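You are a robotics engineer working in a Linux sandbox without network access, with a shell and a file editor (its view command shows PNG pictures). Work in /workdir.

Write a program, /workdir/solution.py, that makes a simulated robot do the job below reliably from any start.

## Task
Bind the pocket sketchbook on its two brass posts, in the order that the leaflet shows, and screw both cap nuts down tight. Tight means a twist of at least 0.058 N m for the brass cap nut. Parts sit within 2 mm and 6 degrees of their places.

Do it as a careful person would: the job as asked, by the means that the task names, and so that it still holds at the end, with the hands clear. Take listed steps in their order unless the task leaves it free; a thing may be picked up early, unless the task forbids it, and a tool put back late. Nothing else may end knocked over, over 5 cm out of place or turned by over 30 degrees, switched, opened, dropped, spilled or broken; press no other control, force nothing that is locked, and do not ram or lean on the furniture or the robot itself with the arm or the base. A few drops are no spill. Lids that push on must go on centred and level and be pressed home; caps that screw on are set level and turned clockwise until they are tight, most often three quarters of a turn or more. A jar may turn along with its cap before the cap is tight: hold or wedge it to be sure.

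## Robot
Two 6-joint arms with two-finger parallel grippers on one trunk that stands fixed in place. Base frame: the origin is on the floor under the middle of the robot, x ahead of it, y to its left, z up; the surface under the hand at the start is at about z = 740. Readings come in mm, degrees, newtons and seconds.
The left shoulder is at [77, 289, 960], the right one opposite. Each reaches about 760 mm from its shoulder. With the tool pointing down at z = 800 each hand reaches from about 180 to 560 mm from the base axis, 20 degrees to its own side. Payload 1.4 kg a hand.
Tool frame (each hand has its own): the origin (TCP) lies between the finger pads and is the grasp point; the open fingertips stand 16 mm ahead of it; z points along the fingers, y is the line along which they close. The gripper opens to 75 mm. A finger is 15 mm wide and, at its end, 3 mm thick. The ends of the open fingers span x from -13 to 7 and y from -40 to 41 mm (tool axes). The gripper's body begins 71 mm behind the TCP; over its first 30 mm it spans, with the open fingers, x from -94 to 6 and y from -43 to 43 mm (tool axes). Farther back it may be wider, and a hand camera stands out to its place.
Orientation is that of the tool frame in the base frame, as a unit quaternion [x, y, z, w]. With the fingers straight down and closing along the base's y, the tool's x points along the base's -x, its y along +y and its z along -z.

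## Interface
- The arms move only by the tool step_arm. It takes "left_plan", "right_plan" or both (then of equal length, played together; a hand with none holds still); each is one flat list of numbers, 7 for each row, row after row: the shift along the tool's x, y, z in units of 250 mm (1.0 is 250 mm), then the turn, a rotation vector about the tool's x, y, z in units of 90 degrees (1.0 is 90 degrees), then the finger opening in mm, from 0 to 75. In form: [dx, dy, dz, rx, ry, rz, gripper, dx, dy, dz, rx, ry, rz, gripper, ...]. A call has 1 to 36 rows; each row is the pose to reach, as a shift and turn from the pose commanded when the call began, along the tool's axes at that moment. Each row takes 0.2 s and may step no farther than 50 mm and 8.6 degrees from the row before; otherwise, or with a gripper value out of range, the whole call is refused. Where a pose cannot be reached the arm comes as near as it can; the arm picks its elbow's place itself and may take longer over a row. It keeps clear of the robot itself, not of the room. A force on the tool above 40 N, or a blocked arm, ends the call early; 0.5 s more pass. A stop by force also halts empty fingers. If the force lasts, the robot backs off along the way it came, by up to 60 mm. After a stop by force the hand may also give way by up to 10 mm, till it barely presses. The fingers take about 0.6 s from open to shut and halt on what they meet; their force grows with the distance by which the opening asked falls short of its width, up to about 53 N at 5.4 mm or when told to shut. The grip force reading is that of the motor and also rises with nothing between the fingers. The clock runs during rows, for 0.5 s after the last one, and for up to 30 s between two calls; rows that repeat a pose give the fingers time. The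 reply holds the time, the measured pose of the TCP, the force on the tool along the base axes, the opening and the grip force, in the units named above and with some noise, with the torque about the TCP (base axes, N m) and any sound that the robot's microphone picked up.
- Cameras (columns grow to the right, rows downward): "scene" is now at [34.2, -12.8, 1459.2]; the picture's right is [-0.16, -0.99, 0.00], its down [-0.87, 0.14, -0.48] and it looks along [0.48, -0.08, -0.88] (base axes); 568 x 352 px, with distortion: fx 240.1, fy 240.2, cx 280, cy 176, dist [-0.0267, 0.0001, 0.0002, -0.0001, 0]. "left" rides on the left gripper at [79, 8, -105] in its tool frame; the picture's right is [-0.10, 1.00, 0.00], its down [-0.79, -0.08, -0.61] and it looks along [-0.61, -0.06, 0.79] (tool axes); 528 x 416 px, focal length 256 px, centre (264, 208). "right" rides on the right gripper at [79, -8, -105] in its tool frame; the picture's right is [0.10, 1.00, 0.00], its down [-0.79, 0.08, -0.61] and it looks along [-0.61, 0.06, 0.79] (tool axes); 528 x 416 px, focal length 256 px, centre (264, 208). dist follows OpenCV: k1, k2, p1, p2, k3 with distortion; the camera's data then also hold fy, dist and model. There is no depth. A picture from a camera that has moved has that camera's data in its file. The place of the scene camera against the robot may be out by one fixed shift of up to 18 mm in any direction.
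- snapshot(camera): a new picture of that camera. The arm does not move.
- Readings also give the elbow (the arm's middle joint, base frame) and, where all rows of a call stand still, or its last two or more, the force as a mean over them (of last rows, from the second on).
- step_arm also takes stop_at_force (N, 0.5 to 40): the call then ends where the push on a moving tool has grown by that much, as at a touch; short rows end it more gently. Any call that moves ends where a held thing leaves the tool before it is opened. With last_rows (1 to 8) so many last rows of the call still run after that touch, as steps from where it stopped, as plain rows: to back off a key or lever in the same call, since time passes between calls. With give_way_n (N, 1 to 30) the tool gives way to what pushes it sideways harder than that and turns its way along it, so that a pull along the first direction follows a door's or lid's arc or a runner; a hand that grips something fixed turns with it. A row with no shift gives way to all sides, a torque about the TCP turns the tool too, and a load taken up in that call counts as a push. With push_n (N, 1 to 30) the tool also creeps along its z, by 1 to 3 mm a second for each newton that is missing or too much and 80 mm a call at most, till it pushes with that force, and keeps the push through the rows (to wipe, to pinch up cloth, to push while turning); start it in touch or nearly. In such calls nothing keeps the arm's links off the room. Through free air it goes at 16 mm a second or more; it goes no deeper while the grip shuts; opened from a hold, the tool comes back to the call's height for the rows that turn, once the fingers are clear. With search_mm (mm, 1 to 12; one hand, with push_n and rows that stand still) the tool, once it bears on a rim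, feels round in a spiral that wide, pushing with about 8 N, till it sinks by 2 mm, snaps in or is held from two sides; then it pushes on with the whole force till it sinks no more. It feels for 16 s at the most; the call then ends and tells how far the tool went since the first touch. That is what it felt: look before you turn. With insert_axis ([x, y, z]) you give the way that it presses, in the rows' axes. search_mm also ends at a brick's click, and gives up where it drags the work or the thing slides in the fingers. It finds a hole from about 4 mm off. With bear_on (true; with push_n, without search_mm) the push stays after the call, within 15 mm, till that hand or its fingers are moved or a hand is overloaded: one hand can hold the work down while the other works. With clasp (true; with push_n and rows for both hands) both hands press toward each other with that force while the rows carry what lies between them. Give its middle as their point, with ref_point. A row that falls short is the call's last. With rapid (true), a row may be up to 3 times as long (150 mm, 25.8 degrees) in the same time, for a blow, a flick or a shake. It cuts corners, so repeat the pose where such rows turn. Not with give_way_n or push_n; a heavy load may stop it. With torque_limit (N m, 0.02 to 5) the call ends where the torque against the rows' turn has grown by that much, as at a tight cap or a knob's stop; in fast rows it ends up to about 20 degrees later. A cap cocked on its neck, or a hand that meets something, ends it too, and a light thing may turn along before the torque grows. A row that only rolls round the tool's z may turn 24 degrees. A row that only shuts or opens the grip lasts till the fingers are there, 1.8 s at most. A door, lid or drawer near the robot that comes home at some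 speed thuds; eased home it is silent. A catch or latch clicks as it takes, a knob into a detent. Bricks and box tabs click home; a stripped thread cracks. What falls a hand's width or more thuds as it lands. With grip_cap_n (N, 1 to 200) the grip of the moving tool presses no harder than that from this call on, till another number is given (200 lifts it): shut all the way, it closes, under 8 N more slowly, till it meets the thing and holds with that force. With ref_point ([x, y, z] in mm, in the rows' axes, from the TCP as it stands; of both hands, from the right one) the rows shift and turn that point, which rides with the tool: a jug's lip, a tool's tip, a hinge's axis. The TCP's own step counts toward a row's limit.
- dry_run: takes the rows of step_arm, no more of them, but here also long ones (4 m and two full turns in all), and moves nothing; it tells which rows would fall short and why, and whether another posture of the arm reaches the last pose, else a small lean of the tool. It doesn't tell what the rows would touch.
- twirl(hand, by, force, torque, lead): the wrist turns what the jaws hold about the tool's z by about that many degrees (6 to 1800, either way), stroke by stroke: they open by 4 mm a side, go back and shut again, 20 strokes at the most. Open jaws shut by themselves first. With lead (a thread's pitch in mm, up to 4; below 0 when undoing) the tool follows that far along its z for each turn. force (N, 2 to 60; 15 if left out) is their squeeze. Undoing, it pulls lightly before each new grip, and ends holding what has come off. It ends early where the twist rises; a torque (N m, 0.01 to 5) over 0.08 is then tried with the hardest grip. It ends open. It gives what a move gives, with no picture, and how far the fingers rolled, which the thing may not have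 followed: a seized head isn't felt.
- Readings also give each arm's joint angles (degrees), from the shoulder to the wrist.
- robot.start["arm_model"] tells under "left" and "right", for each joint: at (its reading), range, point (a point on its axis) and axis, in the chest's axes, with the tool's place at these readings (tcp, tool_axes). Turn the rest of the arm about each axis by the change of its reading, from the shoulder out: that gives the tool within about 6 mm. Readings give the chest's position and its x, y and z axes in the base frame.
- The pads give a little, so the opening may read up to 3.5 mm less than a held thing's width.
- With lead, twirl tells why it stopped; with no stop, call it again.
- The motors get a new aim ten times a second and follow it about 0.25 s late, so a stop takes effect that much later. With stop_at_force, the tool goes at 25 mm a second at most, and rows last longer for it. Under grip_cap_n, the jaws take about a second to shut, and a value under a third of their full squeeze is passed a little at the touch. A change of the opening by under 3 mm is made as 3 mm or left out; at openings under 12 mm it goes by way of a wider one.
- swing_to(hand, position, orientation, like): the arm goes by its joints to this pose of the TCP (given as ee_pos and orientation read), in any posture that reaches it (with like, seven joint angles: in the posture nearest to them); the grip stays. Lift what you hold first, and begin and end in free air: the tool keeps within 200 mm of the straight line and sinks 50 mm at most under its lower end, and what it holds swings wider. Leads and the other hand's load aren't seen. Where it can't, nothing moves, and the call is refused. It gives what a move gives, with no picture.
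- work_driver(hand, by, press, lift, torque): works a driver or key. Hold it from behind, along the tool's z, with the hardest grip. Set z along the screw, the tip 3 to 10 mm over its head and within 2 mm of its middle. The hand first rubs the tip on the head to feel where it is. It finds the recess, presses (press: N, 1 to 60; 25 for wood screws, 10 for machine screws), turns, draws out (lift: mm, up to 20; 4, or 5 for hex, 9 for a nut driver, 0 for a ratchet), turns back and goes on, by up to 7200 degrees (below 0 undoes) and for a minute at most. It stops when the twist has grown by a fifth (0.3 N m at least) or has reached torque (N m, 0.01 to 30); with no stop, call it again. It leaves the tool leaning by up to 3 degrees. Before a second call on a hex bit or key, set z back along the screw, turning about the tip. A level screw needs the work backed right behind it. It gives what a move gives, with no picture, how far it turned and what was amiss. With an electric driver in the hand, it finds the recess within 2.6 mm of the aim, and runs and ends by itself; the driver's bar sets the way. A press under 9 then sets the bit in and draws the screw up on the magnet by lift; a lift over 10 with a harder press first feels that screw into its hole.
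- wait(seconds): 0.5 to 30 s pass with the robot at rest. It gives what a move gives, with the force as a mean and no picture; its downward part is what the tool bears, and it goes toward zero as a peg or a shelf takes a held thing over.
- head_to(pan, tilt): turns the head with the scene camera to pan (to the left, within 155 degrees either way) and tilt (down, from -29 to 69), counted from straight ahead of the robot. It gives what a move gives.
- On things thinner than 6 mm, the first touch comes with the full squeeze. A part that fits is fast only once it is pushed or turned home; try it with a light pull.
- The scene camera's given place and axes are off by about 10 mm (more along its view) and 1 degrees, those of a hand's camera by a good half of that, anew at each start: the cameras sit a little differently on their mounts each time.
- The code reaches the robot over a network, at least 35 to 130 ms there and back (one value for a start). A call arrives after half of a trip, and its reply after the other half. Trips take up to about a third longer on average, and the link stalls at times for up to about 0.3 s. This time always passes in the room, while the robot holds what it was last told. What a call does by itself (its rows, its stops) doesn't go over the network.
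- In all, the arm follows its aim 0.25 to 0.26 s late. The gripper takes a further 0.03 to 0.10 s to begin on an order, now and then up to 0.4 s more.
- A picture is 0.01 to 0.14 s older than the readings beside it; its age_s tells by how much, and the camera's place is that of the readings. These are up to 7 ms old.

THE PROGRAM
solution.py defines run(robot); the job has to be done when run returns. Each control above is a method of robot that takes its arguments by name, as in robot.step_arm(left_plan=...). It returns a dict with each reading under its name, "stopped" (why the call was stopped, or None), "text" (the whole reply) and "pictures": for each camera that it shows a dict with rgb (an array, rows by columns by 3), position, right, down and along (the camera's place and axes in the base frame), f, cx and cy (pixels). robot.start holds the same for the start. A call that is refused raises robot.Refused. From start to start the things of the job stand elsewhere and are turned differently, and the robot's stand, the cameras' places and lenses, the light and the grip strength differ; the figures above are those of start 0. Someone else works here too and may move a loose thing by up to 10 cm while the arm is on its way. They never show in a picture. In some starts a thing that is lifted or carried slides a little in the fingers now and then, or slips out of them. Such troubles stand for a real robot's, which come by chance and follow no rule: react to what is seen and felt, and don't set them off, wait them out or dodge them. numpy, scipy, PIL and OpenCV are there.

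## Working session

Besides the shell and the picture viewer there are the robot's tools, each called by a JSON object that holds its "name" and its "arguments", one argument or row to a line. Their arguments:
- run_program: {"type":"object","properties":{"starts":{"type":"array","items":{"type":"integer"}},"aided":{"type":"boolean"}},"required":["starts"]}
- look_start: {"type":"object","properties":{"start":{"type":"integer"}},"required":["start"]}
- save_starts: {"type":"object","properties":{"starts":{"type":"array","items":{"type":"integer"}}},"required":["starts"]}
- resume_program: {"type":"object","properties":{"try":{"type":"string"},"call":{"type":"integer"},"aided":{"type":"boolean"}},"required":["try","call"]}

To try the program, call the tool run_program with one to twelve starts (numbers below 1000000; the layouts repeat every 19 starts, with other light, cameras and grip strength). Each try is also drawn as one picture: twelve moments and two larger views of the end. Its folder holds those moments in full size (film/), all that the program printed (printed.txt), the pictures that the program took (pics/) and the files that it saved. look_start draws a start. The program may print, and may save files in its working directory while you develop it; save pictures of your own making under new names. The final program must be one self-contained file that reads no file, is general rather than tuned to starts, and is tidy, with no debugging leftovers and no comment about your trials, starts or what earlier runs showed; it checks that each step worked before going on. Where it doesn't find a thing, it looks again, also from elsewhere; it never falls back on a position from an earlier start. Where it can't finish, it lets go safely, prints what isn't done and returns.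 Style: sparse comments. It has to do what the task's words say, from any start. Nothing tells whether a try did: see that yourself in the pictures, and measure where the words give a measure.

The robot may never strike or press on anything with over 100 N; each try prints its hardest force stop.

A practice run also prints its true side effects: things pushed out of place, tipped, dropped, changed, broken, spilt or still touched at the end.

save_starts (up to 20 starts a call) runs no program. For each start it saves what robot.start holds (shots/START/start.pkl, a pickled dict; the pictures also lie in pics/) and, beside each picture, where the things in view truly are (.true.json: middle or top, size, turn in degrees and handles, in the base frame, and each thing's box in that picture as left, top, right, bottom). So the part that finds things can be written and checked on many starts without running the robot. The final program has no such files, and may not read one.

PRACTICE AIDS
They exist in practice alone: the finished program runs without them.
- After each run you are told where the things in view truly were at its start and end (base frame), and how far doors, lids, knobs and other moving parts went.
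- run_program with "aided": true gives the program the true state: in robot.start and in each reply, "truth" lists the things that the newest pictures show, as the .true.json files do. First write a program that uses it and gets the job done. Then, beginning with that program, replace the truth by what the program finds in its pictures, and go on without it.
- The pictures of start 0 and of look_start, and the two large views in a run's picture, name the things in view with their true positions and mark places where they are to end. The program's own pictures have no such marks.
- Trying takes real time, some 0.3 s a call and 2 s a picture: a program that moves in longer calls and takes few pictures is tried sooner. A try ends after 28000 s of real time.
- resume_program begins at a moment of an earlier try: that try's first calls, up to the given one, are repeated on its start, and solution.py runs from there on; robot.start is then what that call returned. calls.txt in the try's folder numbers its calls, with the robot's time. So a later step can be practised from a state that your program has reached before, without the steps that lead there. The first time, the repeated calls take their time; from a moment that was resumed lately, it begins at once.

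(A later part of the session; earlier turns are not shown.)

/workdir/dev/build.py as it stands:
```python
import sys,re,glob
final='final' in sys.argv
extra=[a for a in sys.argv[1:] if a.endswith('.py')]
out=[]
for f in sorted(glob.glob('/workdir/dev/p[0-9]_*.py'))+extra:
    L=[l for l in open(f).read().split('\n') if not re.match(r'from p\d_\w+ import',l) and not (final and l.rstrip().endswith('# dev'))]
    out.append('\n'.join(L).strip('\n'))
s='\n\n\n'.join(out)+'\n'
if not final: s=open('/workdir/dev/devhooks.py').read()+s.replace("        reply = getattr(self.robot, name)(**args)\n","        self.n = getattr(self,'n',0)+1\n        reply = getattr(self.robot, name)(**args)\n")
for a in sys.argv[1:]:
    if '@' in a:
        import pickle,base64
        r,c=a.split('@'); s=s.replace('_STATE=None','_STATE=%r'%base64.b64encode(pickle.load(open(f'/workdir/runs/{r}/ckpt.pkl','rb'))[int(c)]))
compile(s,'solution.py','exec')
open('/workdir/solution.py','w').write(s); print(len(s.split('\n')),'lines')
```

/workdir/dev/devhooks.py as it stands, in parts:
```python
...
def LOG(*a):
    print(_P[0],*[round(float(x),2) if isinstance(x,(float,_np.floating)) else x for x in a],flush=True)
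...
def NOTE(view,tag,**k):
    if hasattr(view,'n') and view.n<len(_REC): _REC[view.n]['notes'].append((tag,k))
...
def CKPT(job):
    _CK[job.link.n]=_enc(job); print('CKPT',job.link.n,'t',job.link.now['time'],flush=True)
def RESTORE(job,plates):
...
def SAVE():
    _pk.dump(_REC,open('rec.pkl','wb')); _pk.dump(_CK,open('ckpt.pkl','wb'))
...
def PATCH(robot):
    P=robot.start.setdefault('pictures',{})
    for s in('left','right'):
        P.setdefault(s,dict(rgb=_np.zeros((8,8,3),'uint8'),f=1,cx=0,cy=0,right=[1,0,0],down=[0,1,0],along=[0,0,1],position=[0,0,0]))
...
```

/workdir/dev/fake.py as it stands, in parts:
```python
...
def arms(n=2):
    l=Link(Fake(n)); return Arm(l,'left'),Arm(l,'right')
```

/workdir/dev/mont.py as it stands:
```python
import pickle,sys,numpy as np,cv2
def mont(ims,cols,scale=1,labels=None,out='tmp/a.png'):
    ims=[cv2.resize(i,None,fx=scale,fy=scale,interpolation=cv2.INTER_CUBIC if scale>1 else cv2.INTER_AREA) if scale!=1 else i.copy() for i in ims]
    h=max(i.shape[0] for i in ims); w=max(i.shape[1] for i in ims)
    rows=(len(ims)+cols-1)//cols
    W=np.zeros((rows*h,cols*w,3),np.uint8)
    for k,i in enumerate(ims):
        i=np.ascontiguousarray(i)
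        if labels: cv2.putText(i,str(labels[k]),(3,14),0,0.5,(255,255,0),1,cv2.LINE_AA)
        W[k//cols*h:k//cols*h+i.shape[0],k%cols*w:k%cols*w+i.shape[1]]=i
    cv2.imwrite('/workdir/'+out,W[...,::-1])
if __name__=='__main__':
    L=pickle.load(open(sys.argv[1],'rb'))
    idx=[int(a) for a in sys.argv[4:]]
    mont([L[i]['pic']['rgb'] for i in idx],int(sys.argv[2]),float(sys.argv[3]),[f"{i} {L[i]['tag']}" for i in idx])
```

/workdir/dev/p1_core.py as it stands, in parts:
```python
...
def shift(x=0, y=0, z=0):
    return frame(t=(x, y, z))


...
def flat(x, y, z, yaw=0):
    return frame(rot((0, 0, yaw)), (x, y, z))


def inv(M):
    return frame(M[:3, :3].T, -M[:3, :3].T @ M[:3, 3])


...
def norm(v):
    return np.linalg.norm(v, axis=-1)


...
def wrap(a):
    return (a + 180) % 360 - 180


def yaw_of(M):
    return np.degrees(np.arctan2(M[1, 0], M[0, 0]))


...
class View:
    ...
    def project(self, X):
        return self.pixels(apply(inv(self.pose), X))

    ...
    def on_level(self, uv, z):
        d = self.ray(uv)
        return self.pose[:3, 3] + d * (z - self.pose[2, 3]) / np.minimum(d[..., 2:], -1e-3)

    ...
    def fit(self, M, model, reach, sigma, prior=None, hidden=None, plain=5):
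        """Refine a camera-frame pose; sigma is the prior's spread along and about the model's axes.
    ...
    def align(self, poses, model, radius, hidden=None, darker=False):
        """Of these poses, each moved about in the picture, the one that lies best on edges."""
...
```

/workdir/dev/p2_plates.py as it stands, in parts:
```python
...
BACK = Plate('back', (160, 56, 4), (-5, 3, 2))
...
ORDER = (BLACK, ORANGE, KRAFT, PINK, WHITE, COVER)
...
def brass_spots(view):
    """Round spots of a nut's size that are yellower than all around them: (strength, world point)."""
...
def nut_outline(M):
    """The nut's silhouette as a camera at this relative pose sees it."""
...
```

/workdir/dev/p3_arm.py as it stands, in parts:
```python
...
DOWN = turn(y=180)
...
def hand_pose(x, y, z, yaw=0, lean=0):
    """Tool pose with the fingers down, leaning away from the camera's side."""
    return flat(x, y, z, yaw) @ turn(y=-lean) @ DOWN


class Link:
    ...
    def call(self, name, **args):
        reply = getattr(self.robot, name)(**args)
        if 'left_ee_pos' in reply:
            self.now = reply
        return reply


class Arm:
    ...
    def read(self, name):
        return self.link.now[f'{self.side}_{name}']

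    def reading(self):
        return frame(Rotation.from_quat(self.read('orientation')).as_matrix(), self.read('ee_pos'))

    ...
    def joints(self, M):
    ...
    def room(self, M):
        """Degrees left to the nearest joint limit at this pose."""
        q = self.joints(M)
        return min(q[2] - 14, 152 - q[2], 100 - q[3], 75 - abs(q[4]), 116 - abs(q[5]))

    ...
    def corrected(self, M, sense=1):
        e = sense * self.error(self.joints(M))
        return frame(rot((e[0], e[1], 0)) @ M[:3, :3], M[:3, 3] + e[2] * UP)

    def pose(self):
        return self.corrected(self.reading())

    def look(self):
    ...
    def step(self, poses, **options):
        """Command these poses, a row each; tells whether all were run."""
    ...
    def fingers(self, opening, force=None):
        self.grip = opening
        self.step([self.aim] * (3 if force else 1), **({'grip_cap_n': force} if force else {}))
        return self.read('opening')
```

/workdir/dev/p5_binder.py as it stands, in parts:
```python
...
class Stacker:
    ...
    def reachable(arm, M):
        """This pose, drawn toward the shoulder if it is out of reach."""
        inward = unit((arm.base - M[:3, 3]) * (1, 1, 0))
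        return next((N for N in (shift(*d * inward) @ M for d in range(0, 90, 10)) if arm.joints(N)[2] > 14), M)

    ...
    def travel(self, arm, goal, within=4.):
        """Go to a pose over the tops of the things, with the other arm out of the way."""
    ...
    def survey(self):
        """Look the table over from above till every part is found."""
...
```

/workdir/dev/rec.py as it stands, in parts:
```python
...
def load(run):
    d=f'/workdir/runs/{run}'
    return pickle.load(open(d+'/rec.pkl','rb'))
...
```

{"name": "resume_program", "arguments": {
  "try": "023_start2",
  "call": 437,
  "aided": true
}}

```text
start 2: the program ran to its end; ended at 841 s after 104 calls; force stops 0; side effects: pocket kraft is still touched; pocket pink is still touched; pocket cover is still touched; pocket back is still touched; picture: runs/024_start2/film.png
truly, at the start (base frame, mm): sketchbook back middle [397.0, 15.0, 762.0], turned 14.0 degrees; black page block middle [481.0, -365.0, 759.0], turned 0.0 degrees; orange divider middle [481.0, 310.0, 756.0], turned 9.0 degrees; kraft page block middle [462.0, 393.0, 759.0], turned 9.0 degrees; pink divider middle [486.0, -280.0, 756.0], turned 0.0 degrees; white page block middle [484.0, -195.0, 759.0], turned 180.0 degrees; painted cover middle [491.0, 226.0, 757.0], turned 9.0 degrees; brass cap nut middle [370.0, 283.0, 752.0], turned 169.0 degrees; brass cap nut middle [352.0, -369.0, 752.0], turned -145.0 degrees; pages board middle [452.0, -280.0, 747.0], turned -90.0 degrees; cover board middle [448.0, 305.0, 747.0], turned -81.0 degrees
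truly, at the end (base frame, mm): sketchbook back middle [317.0, -53.0, 762.0], turned -83.0 degrees; black page block middle [316.0, -51.0, 748.0], turned -83.0 degrees; orange divider middle [317.0, -57.0, 754.0], turned -82.0 degrees; kraft page block middle [316.0, -51.0, 759.0], turned -83.0 degrees; pink divider middle [317.0, -56.0, 764.0], turned -83.0 degrees; white page block middle [317.0, -51.0, 770.0], turned -82.0 degrees; painted cover middle [317.0, -52.0, 776.0], turned -82.0 degrees; brass cap nut middle [325.0, 18.0, 783.0], turned 157.0 degrees; brass cap nut middle [403.0, -327.0, 752.0], turned -147.0 degrees; pages board middle [452.0, -280.0, 747.0], turned -90.0 degrees; cover board middle [448.0, 305.0, 747.0], turned -81.0 degrees; binding leaflet middle [743.0, 38.0, 873.0], turned -88.0 degrees
76 0.85 in tool [ 0.74 -0.18 12.15] [([317.0, -55.0, 762.0], -82.0), ([317.0, -54.0, 776.0], -82.0), ([324.0, 16.0, 784.0], -68.0)]
CKPT 476 t 758.2
p3 c476 0.07 yaw 0.81 [0.16, 0.06, 0.08] None time: 769.8;left_ee_pos: [317.3, 9.4, 794.8];left_orientation: [-0.007, 1.0, -0.006, 0.005];left_wrist_force: [-0.1, 0.0
p3 c476 58.1 14.6 tz 0.079 roll 0.047 lag -0.81 [-0.3   0.73  1.4 ]
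p4 c489 0.9 in tool [-3.67  1.57 11.76] [([317.0, -54.0, 762.0], -82.0), ([317.0, -54.0, 776.0], -82.0), ([325.0, 16.0, 783.0], -107.0)]
CKPT 489 t 776.9
p4 c489   HALT stopped in row 8 (left hand): the torque grew by the amount asked; the commanded pose is now the measured one
p4 c489    holder 54.9 21.0 [0.0, 0.4, -0.6] [320.7, -122.3, 763.2] yaw 27.19
p4 c489 0.1 yaw 27.19 [0.0, 0.01, -0.06] None time: 783.9;left_ee_pos: [322.3, 10.1, 795.2];left_orientation: [-0.235, 0.972, -0.008, 0.01];left_wrist_force: [1.7, -0
p4 c489 58.1 14.3 tz -0.006 roll 0.013 lag -0.03 [ 0.42 -0.28  0.14]
p5 c502 0.73 in tool [ 0.67 -0.17 11.46] [([317.0, -54.0, 762.0], -82.0), ([317.0, -53.0, 776.0], -82.0), ([325.0, 17.0, 783.0], -119.0)]
CKPT 502 t 790.9
p5 c502 0.14 yaw 1.6 [0.25, 0.16, 0.09] None time: 800.0;left_ee_pos: [322.8, 10.2, 794.9];left_orientation: [-0.014, 1.0, -0.008, 0.018];left_wrist_force: [-0.8, 0.
p5 c502 58.0 14.3 tz 0.100 roll 0.063 lag -0.90 [-0.44  0.94  0.18]
p6 c515 0.88 in tool [ 1.46  2.57 11.99] [([317.0, -53.0, 762.0], -82.0), ([317.0, -53.0, 776.0], -82.0), ([324.0, 17.0, 783.0], -153.0)]
CKPT 515 t 807.0
p6 c515 0.2 yaw 1.72 [0.14, 0.17, 0.14] None time: 817.4;left_ee_pos: [321.2, 11.1, 794.9];left_orientation: [-0.015, 1.0, -0.007, 0.012];left_wrist_force: [-1.2, 1.
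p6 c515 58.0 14.3 tz 0.108 roll 0.051 lag -1.03 [-1.    1.34  0.7 ]
p7 c528 0.83 in tool [-0.32  0.73 11.59] [([317.0, -53.0, 762.0], -82.0), ([317.0, -52.0, 776.0], -82.0), ([325.0, 18.0, 783.0], 172.0)]
CKPT 528 t 824.3
p7 c528   HALT stopped in row 22 (left hand): the torque grew by the amount asked; the commanded pose is now the measured one
p7 c528    holder 54.9 21.5 [0.1, -0.5, 1.1] [320.3, -121.6, 763.4] yaw 3.09
p7 c528 0.3 yaw 3.09 [0.05, -0.04, 0.01] None time: 834.3;left_ee_pos: [322.4, 11.1, 795.0];left_orientation: [-0.027, 1.0, -0.005, 0.013];left_wrist_force: [0.3, -0.
p7 c528 57.9 14.3 tz 0.020 roll 0.020 lag 0.10 [-0.29 -0.02  0.  ]
p8 c541 0.85 in tool [ 0.23  0.   11.55] [([317.0, -53.0, 762.0], -83.0), ([317.0, -52.0, 776.0], -82.0), ([325.0, 18.0, 783.0], 157.0)]
CKPT 541 t 841.3
```

```bash
cd /workdir; cut -c1-200 runs/024_start2/printed.txt | head -24; python3 dev/rec.py 024_start2 3 1.6 130,80,400,290 0-8
```

```text
p0 c439 55.2 [([317.0, -57.0, 762.0], -82.0), ([317.0, -57.0, 776.0], -82.0), ([324.0, 14.0, 784.0], -2.0)]
p0 c439 free tz 0.020 roll -0.045 lag -0.14 [-1.06  1.15  0.21]
p1 c450 0.83 in tool [-0.84  1.46 12.63] [([317.0, -57.0, 762.0], -82.0), ([317.0, -57.0, 776.0], -82.0), ([324.0, 14.0, 784.0], -2.0)]
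p1 c450   HALT stopped in row 17 (left hand): the torque grew by the amount asked; the commanded pose is now the measured one
p1 c450    holder 55.2 21.1 [1.0, -0.5, -0.8] [321.0, -123.8, 763.4] yaw 10.22
p1 c450 0.03 yaw 10.22 [-0.12, 0.01, -0.06] None time: 733.3;left_ee_pos: [321.3, 7.9, 796.0];left_orientation: [-0.089, 0.996, -0.009, 0.012];left_wrist_force: [0.9, -0
p1 c450 58.2 14.3 tz -0.026 roll -0.017 lag 0.01 [ 0.39 -0.14 -0.15]
p2 c463 0.9 in tool [-0.43 -0.01 11.85] [([317.0, -56.0, 762.0], -82.0), ([317.0, -55.0, 776.0], -82.0), ([324.0, 15.0, 784.0], -31.0)]
CKPT 463 t 740.3
p2 c463 0.05 yaw 1.49 [0.2, 0.13, 0.11] None time: 751.2;left_ee_pos: [322.4, 8.8, 794.9];left_orientation: [-0.013, 1.0, -0.007, 0.015];left_wrist_force: [0.1, 0.7,
p2 c463 57.8 14.3 tz 0.077 roll 0.056 lag -1.00 [0.01 0.56 0.89]
p3 c476 0.85 in tool [ 0.74 -0.18 12.15] [([317.0, -55.0, 762.0], -82.0), ([317.0, -54.0, 776.0], -82.0), ([324.0, 16.0, 784.0], -68.0)]
CKPT 476 t 758.2
p3 c476 0.07 yaw 0.81 [0.16, 0.06, 0.08] None time: 769.8;left_ee_pos: [317.3, 9.4, 794.8];left_orientation: [-0.007, 1.0, -0.006, 0.005];left_wrist_force: [-0.1, 0.0
p3 c476 58.1 14.6 tz 0.079 roll 0.047 lag -0.81 [-0.3   0.73  1.4 ]
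p4 c489 0.9 in tool [-3.67  1.57 11.76] [([317.0, -54.0, 762.0], -82.0), ([317.0, -54.0, 776.0], -82.0), ([325.0, 16.0, 783.0], -107.0)]
CKPT 489 t 776.9
p4 c489   HALT stopped in row 8 (left hand): the torque grew by the amount asked; the commanded pose is now the measured one
p4 c489    holder 54.9 21.0 [0.0, 0.4, -0.6] [320.7, -122.3, 763.2] yaw 27.19
p4 c489 0.1 yaw 27.19 [0.0, 0.01, -0.06] None time: 783.9;left_ee_pos: [322.3, 10.1, 795.2];left_orientation: [-0.235, 0.972, -0.008, 0.01];left_wrist_force: [1.7, -0
p4 c489 58.1 14.3 tz -0.006 roll 0.013 lag -0.03 [ 0.42 -0.28  0.14]
p5 c502 0.73 in tool [ 0.67 -0.17 11.46] [([317.0, -54.0, 762.0], -82.0), ([317.0, -53.0, 776.0], -82.0), ([325.0, 17.0, 783.0], -119.0)]
CKPT 502 t 790.9
p5 c502 0.14 yaw 1.6 [0.25, 0.16, 0.09] None time: 800.0;left_ee_pos: [322.8, 10.2, 794.9];left_orientation: [-0.014, 1.0, -0.008, 0.018];left_wrist_force: [-0.8, 0.
```

View /workdir/tmp/a.png

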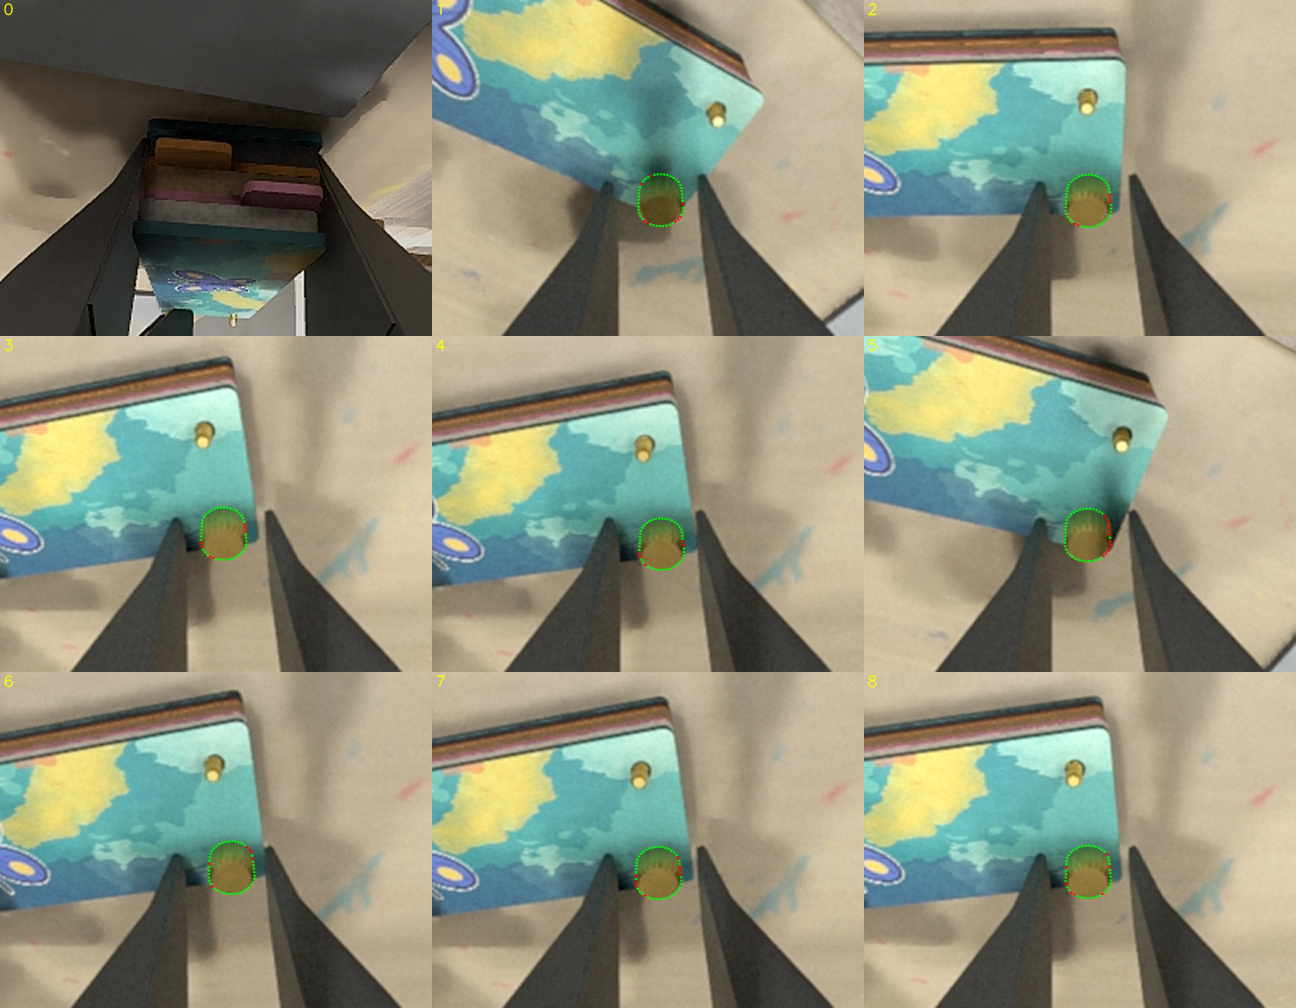

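```bash
cd /workdir; cat > dev/x_nut8.py <<'E'
def nuts(r):
    return [t['yaw'] for t in r.get('truth',[]) if ('nut' in t['name'] and t['centre'][2]>770)]
def run(robot):
    PATCH(robot); job=Stacker(robot)
    try:
        RESTORE(job,(BACK,)+ORDER)
        T=job.table; arm,hold=job.arms
        P=np.array([321.6,7,784.]); arm.grip=28.; yaw=10
        def at(yaw,dz=0): return flat(*P,yaw)@shift(z=dz)@DOWN@shift(0,0,-10.5)
        def sweep(b,dz=0,step=7,**o):
            for k in range(8):
                a=wrap(yaw_of(arm.corrected(arm.aim))+180)
                n=int(abs(b-a)/step)+1
                if arm.step([arm.corrected(at(y,dz),-1) for y in list(np.linspace(a,b,n+1)[1:])+[b]],**o): return True
                LOG('   holder',hold.read('opening'),hold.read('finger_force'),'yaw',wrap(yaw_of(arm.pose())+180))
                if 'left the tool' not in arm.halt: return False
        def see():
            nonlocal P
            v=arm.look(); M=inv(v.pose)@flat(*P)
            M=v.align([M],nut_outline(M),18)
            M,f=v.fit(M,nut_outline,3,(3,3,1,.3,.3,.1),plain=3)
            NOTE(v,'nut',M=M,rows=nut_outline(M),found=f)
            P=v.on_level(v.project((v.pose@M)[:3,3]),784)
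            LOG('nut',nuts(job.link.now))
        def tq(n=6):
            L=[]; snd=job.link.now.get('sound')
            for k in range(n):
                job.link.call('wait',seconds=.5); L.append(np.r_[arm.read('torque'),arm.read('wrist_force')])
            m=np.mean(L,0); off=arm.reading()[:3,:3]@arm.wrist
            return 'tz %.3f sd %.3f roll %.3f lag %.2f %s'%(m[2],np.std(L,0)[2],m[2]-np.cross(off,m[3:])[2]/1000,(arm.joints(arm.aim)-arm.joints(arm.reading()))[5],snd or '')
        sweep(50)
        for b in (40,30,20,10): sweep(b,step=3); LOG('free',*[tq()])
        see()
        for k in range(9):
            sweep(50); arm.fingers(0.,53)
            for b in (40,30,20,10):
                sweep(b,step=3); LOG(k,b,tq())
            arm.fingers(28.); see()
            CKPT(job)
    finally: SAVE()
E
python3 dev/build.py dev/x_nut8.py 023_start2@437
```

```text
1272 lines
```

{"name": "resume_program", "arguments": {
  "try": "023_start2",
  "call": 437,
  "aided": true
}}

```text
start 2: the program ran to its end; ended at 1069 s after 318 calls; force stops 0; side effects: pocket kraft is still touched; pocket white is still touched; pocket cover is still touched; pocket back is still touched; picture: runs/025_start2/film.png
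truly, at the start (base frame, mm): sketchbook back middle [397.0, 15.0, 762.0], turned 14.0 degrees; black page block middle [481.0, -365.0, 759.0], turned 0.0 degrees; orange divider middle [481.0, 310.0, 756.0], turned 9.0 degrees; kraft page block middle [462.0, 393.0, 759.0], turned 9.0 degrees; pink divider middle [486.0, -280.0, 756.0], turned 0.0 degrees; white page block middle [484.0, -195.0, 759.0], turned 180.0 degrees; painted cover middle [491.0, 226.0, 757.0], turned 9.0 degrees; brass cap nut middle [370.0, 283.0, 752.0], turned 169.0 degrees; brass cap nut middle [352.0, -369.0, 752.0], turned -145.0 degrees; pages board middle [452.0, -280.0, 747.0], turned -90.0 degrees; cover board middle [448.0, 305.0, 747.0], turned -81.0 degrees
truly, at the end (base frame, mm): sketchbook back middle [318.0, -53.0, 762.0], turned -83.0 degrees; black page block middle [318.0, -52.0, 748.0], turned -83.0 degrees; orange divider middle [318.0, -58.0, 753.0], turned -83.0 degrees; kraft page block middle [318.0, -52.0, 759.0], turned -83.0 degrees; pink divider middle [318.0, -57.0, 764.0], turned -83.0 degrees; white page block middle [317.0, -51.0, 770.0], turned -83.0 degrees; painted cover middle [318.0, -53.0, 776.0], turned -83.0 degrees; brass cap nut middle [327.0, 17.0, 783.0], turned 156.0 degrees; brass cap nut middle [403.0, -327.0, 752.0], turned -147.0 degrees; pages board middle [452.0, -280.0, 747.0], turned -90.0 degrees; cover board middle [448.0, 305.0, 747.0], turned -81.0 degrees; binding leaflet middle [743.0, 38.0, 873.0], turned -88.0 degrees
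 free tz 0.008 sd 0.011 roll -0.034 lag -0.25 
 free tz 0.008 sd 0.028 roll -0.021 lag -0.08 
 free tz 0.028 sd 0.020 roll 0.041 lag -0.30 
 free tz 0.020 sd 0.013 roll -0.059 lag -0.19 
p0 c467 nut [-2.0]
p0 c467 0 40 tz 0.043 sd 0.019 roll -0.039 lag -0.34 
p0 c467 0 30 tz 0.047 sd 0.022 roll -0.028 lag -0.59 
p0 c467 0 20 tz 0.075 sd 0.022 roll 0.006 lag -0.84 
p0 c467 0 10 tz 0.083 sd 0.015 roll 0.002 lag -0.91 
p1 c499 nut [-40.0]
CKPT 499 t 781.7
p1 c499 1 40 tz 0.055 sd 0.021 roll -0.062 lag -0.82 
p1 c499 1 30 tz 0.068 sd 0.020 roll -0.020 lag -0.70 
p1 c499 1 20 tz 0.067 sd 0.020 roll 0.026 lag -0.67 
p1 c499 1 10 tz 0.067 sd 0.015 roll 0.011 lag -0.91 
p2 c531 nut [-78.0]
CKPT 531 t 817.5
p2 c531 2 40 tz 0.062 sd 0.025 roll -0.021 lag -0.76 
p2 c531 2 30 tz 0.082 sd 0.018 roll 0.006 lag -0.89 
p2 c531 2 20 tz 0.078 sd 0.025 roll 0.010 lag -1.12 
p2 c531 2 10 tz 0.092 sd 0.015 roll 0.034 lag -0.91 
p3 c563 nut [-115.0]
CKPT 563 t 853.4
p3 c563 3 40 tz 0.082 sd 0.007 roll 0.035 lag -0.76 
p3 c563 3 30 tz 0.093 sd 0.021 roll 0.019 lag -1.08 
p3 c563 3 20 tz 0.095 sd 0.011 roll 0.086 lag -1.06 
p3 c563 3 10 tz 0.098 sd 0.012 roll 0.023 lag -0.88 
p4 c595 nut [-152.0]
CKPT 595 t 889.3
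p4 c595 4 40 tz 0.090 sd 0.015 roll 0.014 lag -1.15 
p4 c595 4 30 tz 0.117 sd 0.015 roll 0.054 lag -1.09 
p4 c595 4 20 tz 0.082 sd 0.013 roll 0.029 lag -0.95 
p4 c595 4 10 tz 0.093 sd 0.014 roll 0.044 lag -0.84 
p5 c627 nut [169.0]
CKPT 627 t 925.1
p5 c627 5 40 tz 0.098 sd 0.021 roll 0.036 lag -0.95 
p5 c627 5 30 tz 0.310 sd 0.012 roll 0.236 lag -2.19 
p5 c627 5 20 tz 0.312 sd 0.018 roll 0.330 lag -2.17 
p5 c627 5 10 tz 0.205 sd 0.030 roll 0.158 lag -1.60 
p6 c659 nut [157.0]
CKPT 659 t 960.9
p6 c659 6 40 tz 0.168 sd 0.013 roll 0.114 lag -1.20 
p6 c659 6 30 tz 0.320 sd 0.021 roll 0.221 lag -2.39 
p6 c659 6 20 tz 0.347 sd 0.019 roll 0.276 lag -2.34 
p6 c659 6 10 tz 0.187 sd 0.007 roll 0.144 lag -1.40 
p7 c691 nut [157.0]
CKPT 691 t 996.7
p7 c691 7 40 tz 0.182 sd 0.028 roll 0.117 lag -1.39 
p7 c691 7 30 tz 0.322 sd 0.016 roll 0.330 lag -2.02 
p7 c691 7 20 tz 0.345 sd 0.024 roll 0.254 lag -2.22 
p7 c691 7 10 tz 0.163 sd 0.022 roll 0.090 lag -1.38 
p8 c723 nut [156.0]
CKPT 723 t 1032.7
p8 c723 8 40 tz 0.145 sd 0.026 roll 0.162 lag -1.16 
p8 c723 8 30 tz 0.320 sd 0.012 roll 0.241 lag -2.09 
p8 c723 8 20 tz 0.377 sd 0.011 roll 0.312 lag -2.46 
p8 c723 8 10 tz 0.197 sd 0.033 roll 0.142 lag -1.40 
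p9 c755 nut [156.0]
CKPT 755 t 1068.8
```

```bash
cd /workdir; cut -c1-150 runs/025_start2/printed.txt | grep -v CKPT
```

```text
 free tz 0.008 sd 0.011 roll -0.034 lag -0.25 
 free tz 0.008 sd 0.028 roll -0.021 lag -0.08 
 free tz 0.028 sd 0.020 roll 0.041 lag -0.30 
 free tz 0.020 sd 0.013 roll -0.059 lag -0.19 
p0 c467 nut [-2.0]
p0 c467 0 40 tz 0.043 sd 0.019 roll -0.039 lag -0.34 
p0 c467 0 30 tz 0.047 sd 0.022 roll -0.028 lag -0.59 
p0 c467 0 20 tz 0.075 sd 0.022 roll 0.006 lag -0.84 
p0 c467 0 10 tz 0.083 sd 0.015 roll 0.002 lag -0.91 
p1 c499 nut [-40.0]
p1 c499 1 40 tz 0.055 sd 0.021 roll -0.062 lag -0.82 
p1 c499 1 30 tz 0.068 sd 0.020 roll -0.020 lag -0.70 
p1 c499 1 20 tz 0.067 sd 0.020 roll 0.026 lag -0.67 
p1 c499 1 10 tz 0.067 sd 0.015 roll 0.011 lag -0.91 
p2 c531 nut [-78.0]
p2 c531 2 40 tz 0.062 sd 0.025 roll -0.021 lag -0.76 
p2 c531 2 30 tz 0.082 sd 0.018 roll 0.006 lag -0.89 
p2 c531 2 20 tz 0.078 sd 0.025 roll 0.010 lag -1.12 
p2 c531 2 10 tz 0.092 sd 0.015 roll 0.034 lag -0.91 
p3 c563 nut [-115.0]
p3 c563 3 40 tz 0.082 sd 0.007 roll 0.035 lag -0.76 
p3 c563 3 30 tz 0.093 sd 0.021 roll 0.019 lag -1.08 
p3 c563 3 20 tz 0.095 sd 0.011 roll 0.086 lag -1.06 
p3 c563 3 10 tz 0.098 sd 0.012 roll 0.023 lag -0.88 
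p4 c595 nut [-152.0]
p4 c595 4 40 tz 0.090 sd 0.015 roll 0.014 lag -1.15 
p4 c595 4 30 tz 0.117 sd 0.015 roll 0.054 lag -1.09 
p4 c595 4 20 tz 0.082 sd 0.013 roll 0.029 lag -0.95 
p4 c595 4 10 tz 0.093 sd 0.014 roll 0.044 lag -0.84 
p5 c627 nut [169.0]
p5 c627 5 40 tz 0.098 sd 0.021 roll 0.036 lag -0.95 
p5 c627 5 30 tz 0.310 sd 0.012 roll 0.236 lag -2.19 
p5 c627 5 20 tz 0.312 sd 0.018 roll 0.330 lag -2.17 
p5 c627 5 10 tz 0.205 sd 0.030 roll 0.158 lag -1.60 
p6 c659 nut [157.0]
p6 c659 6 40 tz 0.168 sd 0.013 roll 0.114 lag -1.20 
p6 c659 6 30 tz 0.320 sd 0.021 roll 0.221 lag -2.39 
p6 c659 6 20 tz 0.347 sd 0.019 roll 0.276 lag -2.34 
p6 c659 6 10 tz 0.187 sd 0.007 roll 0.144 lag -1.40 
p7 c691 nut [157.0]
p7 c691 7 40 tz 0.182 sd 0.028 roll 0.117 lag -1.39 
p7 c691 7 30 tz 0.322 sd 0.016 roll 0.330 lag -2.02 
p7 c691 7 20 tz 0.345 sd 0.024 roll 0.254 lag -2.22 
p7 c691 7 10 tz 0.163 sd 0.022 roll 0.090 lag -1.38 
p8 c723 nut [156.0]
p8 c723 8 40 tz 0.145 sd 0.026 roll 0.162 lag -1.16 
p8 c723 8 30 tz 0.320 sd 0.012 roll 0.241 lag -2.09 
p8 c723 8 20 tz 0.377 sd 0.011 roll 0.312 lag -2.46 
p8 c723 8 10 tz 0.197 sd 0.033 roll 0.142 lag -1.40 
p9 c755 nut [156.0]
```

```bash
cd /workdir
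ls shots/0 shots/0/pics; python3 - <<'E'
import json,glob
for s in (0,6,10,1,8):
    for f in sorted(glob.glob(f'/workdir/shots/{s}/pics/*scene*.true.json')):
        d=json.load(open(f)); d=d if isinstance(d,list) else d.get('things',d)
        for t in d:
            if 'nut' in t['name']: print(s,t)
E
python3 - <<'E'
import json,glob
import numpy as np
for s in range(19):
    f=sorted(glob.glob(f'/workdir/shots/{s}/pics/*scene*.true.json'))[0]
    d=json.load(open(f)); d=d if isinstance(d,list) else d.get('things',d)
    print(s,[(t['name'][:6],*map(int,t['centre'][:2]),int(t['yaw'])) for t in d if 'board' in t['name'] or 'back' in t['name']],[tuple(map(int,t['centre'])) for t in d if 'nut' in t['name']])
E
```

```text
shots/0:
pics
start.pkl

shots/0/pics:
000_left.json
000_left.png
000_left.true.json
000_right.json
000_right.png
000_right.true.json
000_scene.json
000_scene.png
000_scene.true.json
0 {'name': 'brass cap nut', 'centre': [300.0, 167.0, 748.0], 'size': [15.0, 15.0, 12.0], 'yaw': -88.0, 'tilt': 90, 'foot_top_z': [737.0, 758.0], 'box': [203, 216, 208, 221]}
0 {'name': 'brass cap nut', 'centre': [372.0, -216.0, 752.0], 'size': [15.0, 15.0, 12.0], 'yaw': -91.0, 'tilt': 0, 'foot_top_z': [746.0, 758.0]}
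6 {'name': 'brass cap nut', 'centre': [397.0, 342.0, 752.0], 'size': [15.0, 15.0, 12.0], 'yaw': 98.0, 'tilt': 0, 'foot_top_z': [746.0, 758.0], 'box': [208, 132, 214, 138]}
6 {'name': 'brass cap nut', 'centre': [414.0, -149.0, 749.0], 'size': [15.0, 15.0, 12.0], 'yaw': 148.0, 'tilt': 31, 'foot_top_z': [739.0, 760.0], 'box': [357, 164, 363, 170]}
10 {'name': 'brass cap nut', 'centre': [225.0, 266.0, 749.0], 'size': [15.0, 15.0, 12.0], 'yaw': 144.0, 'tilt': 29, 'foot_top_z': [739.0, 759.0], 'box': [187, 214, 193, 220]}
10 {'name': 'brass cap nut', 'centre': [256.0, -357.0, 752.0], 'size': [15.0, 15.0, 12.0], 'yaw': -33.0, 'tilt': 0, 'foot_top_z': [746.0, 758.0], 'box': [413, 219, 420, 225]}
1 {'name': 'brass cap nut', 'centre': [296.0, 160.0, 746.0], 'size': [15.0, 15.0, 12.0], 'yaw': -167.0, 'tilt': 0, 'foot_top_z': [740.0, 752.0], 'box': [198, 231, 204, 237]}
1 {'name': 'brass cap nut', 'centre': [403.0, -242.0, 746.0], 'size': [15.0, 15.0, 12.0], 'yaw': -95.0, 'tilt': 0, 'foot_top_z': [740.0, 752.0], 'box': [317, 171, 322, 176]}
8 {'name': 'brass cap nut', 'centre': [408.0, 250.0, 752.0], 'size': [15.0, 15.0, 12.0], 'yaw': -15.0, 'tilt': 0, 'foot_top_z': [746.0, 758.0]}
8 {'name': 'brass cap nut', 'centre': [534.0, -474.0, 746.0], 'size': [15.0, 15.0, 12.0], 'yaw': 126.0, 'tilt': 0, 'foot_top_z': [740.0, 752.0]}
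0 [('sketch', 506, -27, 121), ('cover ', 461, 269, -88), ('pages ', 452, -330, -90)] [(300, 167, 748), (372, -216, 752)]
1 [('sketch', 520, -113, 154), ('pages ', 452, -380, -90), ('cover ', 464, 198, -85)] [(296, 160, 746), (403, -242, 746)]
2 [('sketch', 397, 15, 14), ('pages ', 452, -280, -90), ('cover ', 448, 305, -81)] [(370, 283, 752), (352, -369, 752)]
3 [('sketch', 354, 16, -97), ('pages ', 352, -330, -90), ('cover ', 376, 275, -93)] [(225, 163, 752), (245, -250, 752)]
4 [('sketch', 476, 36, 174), ('cover ', 418, 280, -82), ('pages ', 402, -280, -90)] [(311, 159, 752), (318, -376, 752)]
5 [('sketch', 430, 43, 55), ('cover ', 364, 318, -88), ('pages ', 352, -280, -90)] [(292, 366, 752), (271, -242, 752)]
6 [('sketch', 530, 15, -122), ('cover ', 477, 292, -90), ('pages ', 502, -280, -90)] [(397, 342, 752), (414, -149, 749)]
7 [('sketch', 484, 18, -40), ('cover ', 391, 309, -95), ('pages ', 402, -280, -90)] [(310, 209, 752), (296, -283, 752)]
8 [('sketch', 524, 37, 24), ('cover ', 487, 307, -92), ('pages ', 502, -280, -90)] [(408, 250, 752), (534, -474, 746)]
9 [('sketch', 469, 50, 15), ('pages ', 402, -230, -90), ('cover ', 411, 366, -92)] [(281, 200, 746), (305, -387, 746)]
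10 [('sketch', 366, 22, -31), ('cover ', 383, 283, -92), ('pages ', 352, -280, -90)] [(225, 266, 749), (256, -357, 752)]
11 [('sketch', 430, 48, 151), ('pages ', 452, -280, -90), ('cover ', 449, 287, -90)] [(326, 333, 752), (499, -448, 746)]
12 [('sketch', 565, -42, 144), ('pages ', 552, -330, -90), ('cover ', 529, 257, -92)] [(396, 213, 752), (522, -176, 746)]
13 [('sketch', 455, -66, 16), ('pages ', 502, -280, -90), ('cover ', 499, 294, -78)] [(406, 164, 752), (571, -438, 746)]
14 [('sketch', 423, 17, -42), ('pages ', 402, -280, -90), ('cover ', 391, 288, -99)] [(302, 272, 752), (352, -120, 746)]
15 [('sketch', 503, -104, 46), ('cover ', 502, 192, -99), ('pages ', 502, -380, -90)] [(427, 307, 752), (552, -232, 746)]
16 [('sketch', 548, -117, 131), ('cover ', 516, 184, -88), ('pages ', 502, -380, -90)] [(393, 141, 752), (529, -222, 746)]
17 [('sketch', 434, -45, -112), ('pages ', 402, -380, -90), ('cover ', 417, 190, -92)] [(325, 94, 752), (331, -283, 752)]
18 [('sketch', 356, -98, 161), ('cover ', 387, 192, -95), ('pages ', 402, -380, -90)] [(301, 266, 752), (314, -440, 752)]
```

```bash
cd /workdir; cat > dev/x_nutpics.py <<'E'
def run(robot):
    PATCH(robot); job=Stacker(robot)
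    try:
        try: job.survey()
        except Trouble as e: LOG(e)
        CKPT(job)
        T=job.table
        for N in T.nuts[:2]:
            X=N[:3,3]; arm=job.arms[int(X[1]<0)]; arm.grip=40.
            az=arm.joints(hand_pose(*X[:2],800))[0]
            for roll,lean,h in ((0,12,70),(-70,0,30),(0,0,30),(70,0,30),(70,25,30),(-70,25,30)):
                G=job.reachable(arm,hand_pose(*X,az+roll,lean)@shift(z=-11-h))
                if arm.room(G)<0: continue
                job.travel(arm,G)
                v=arm.look()
                sp=[s for s in brass_spots(v) if norm((s[1]-X)[:2])<45]
                if sp: X=np.r_[sp[0][1][:2],749]
                NOTE(v,'truth',X=X,t=[t for t in job.link.now.get('truth',[]) if 'nut' in t['name']])
    finally: SAVE()
E
python3 dev/build.py dev/x_nutpics.py
```

```text
1251 lines
```

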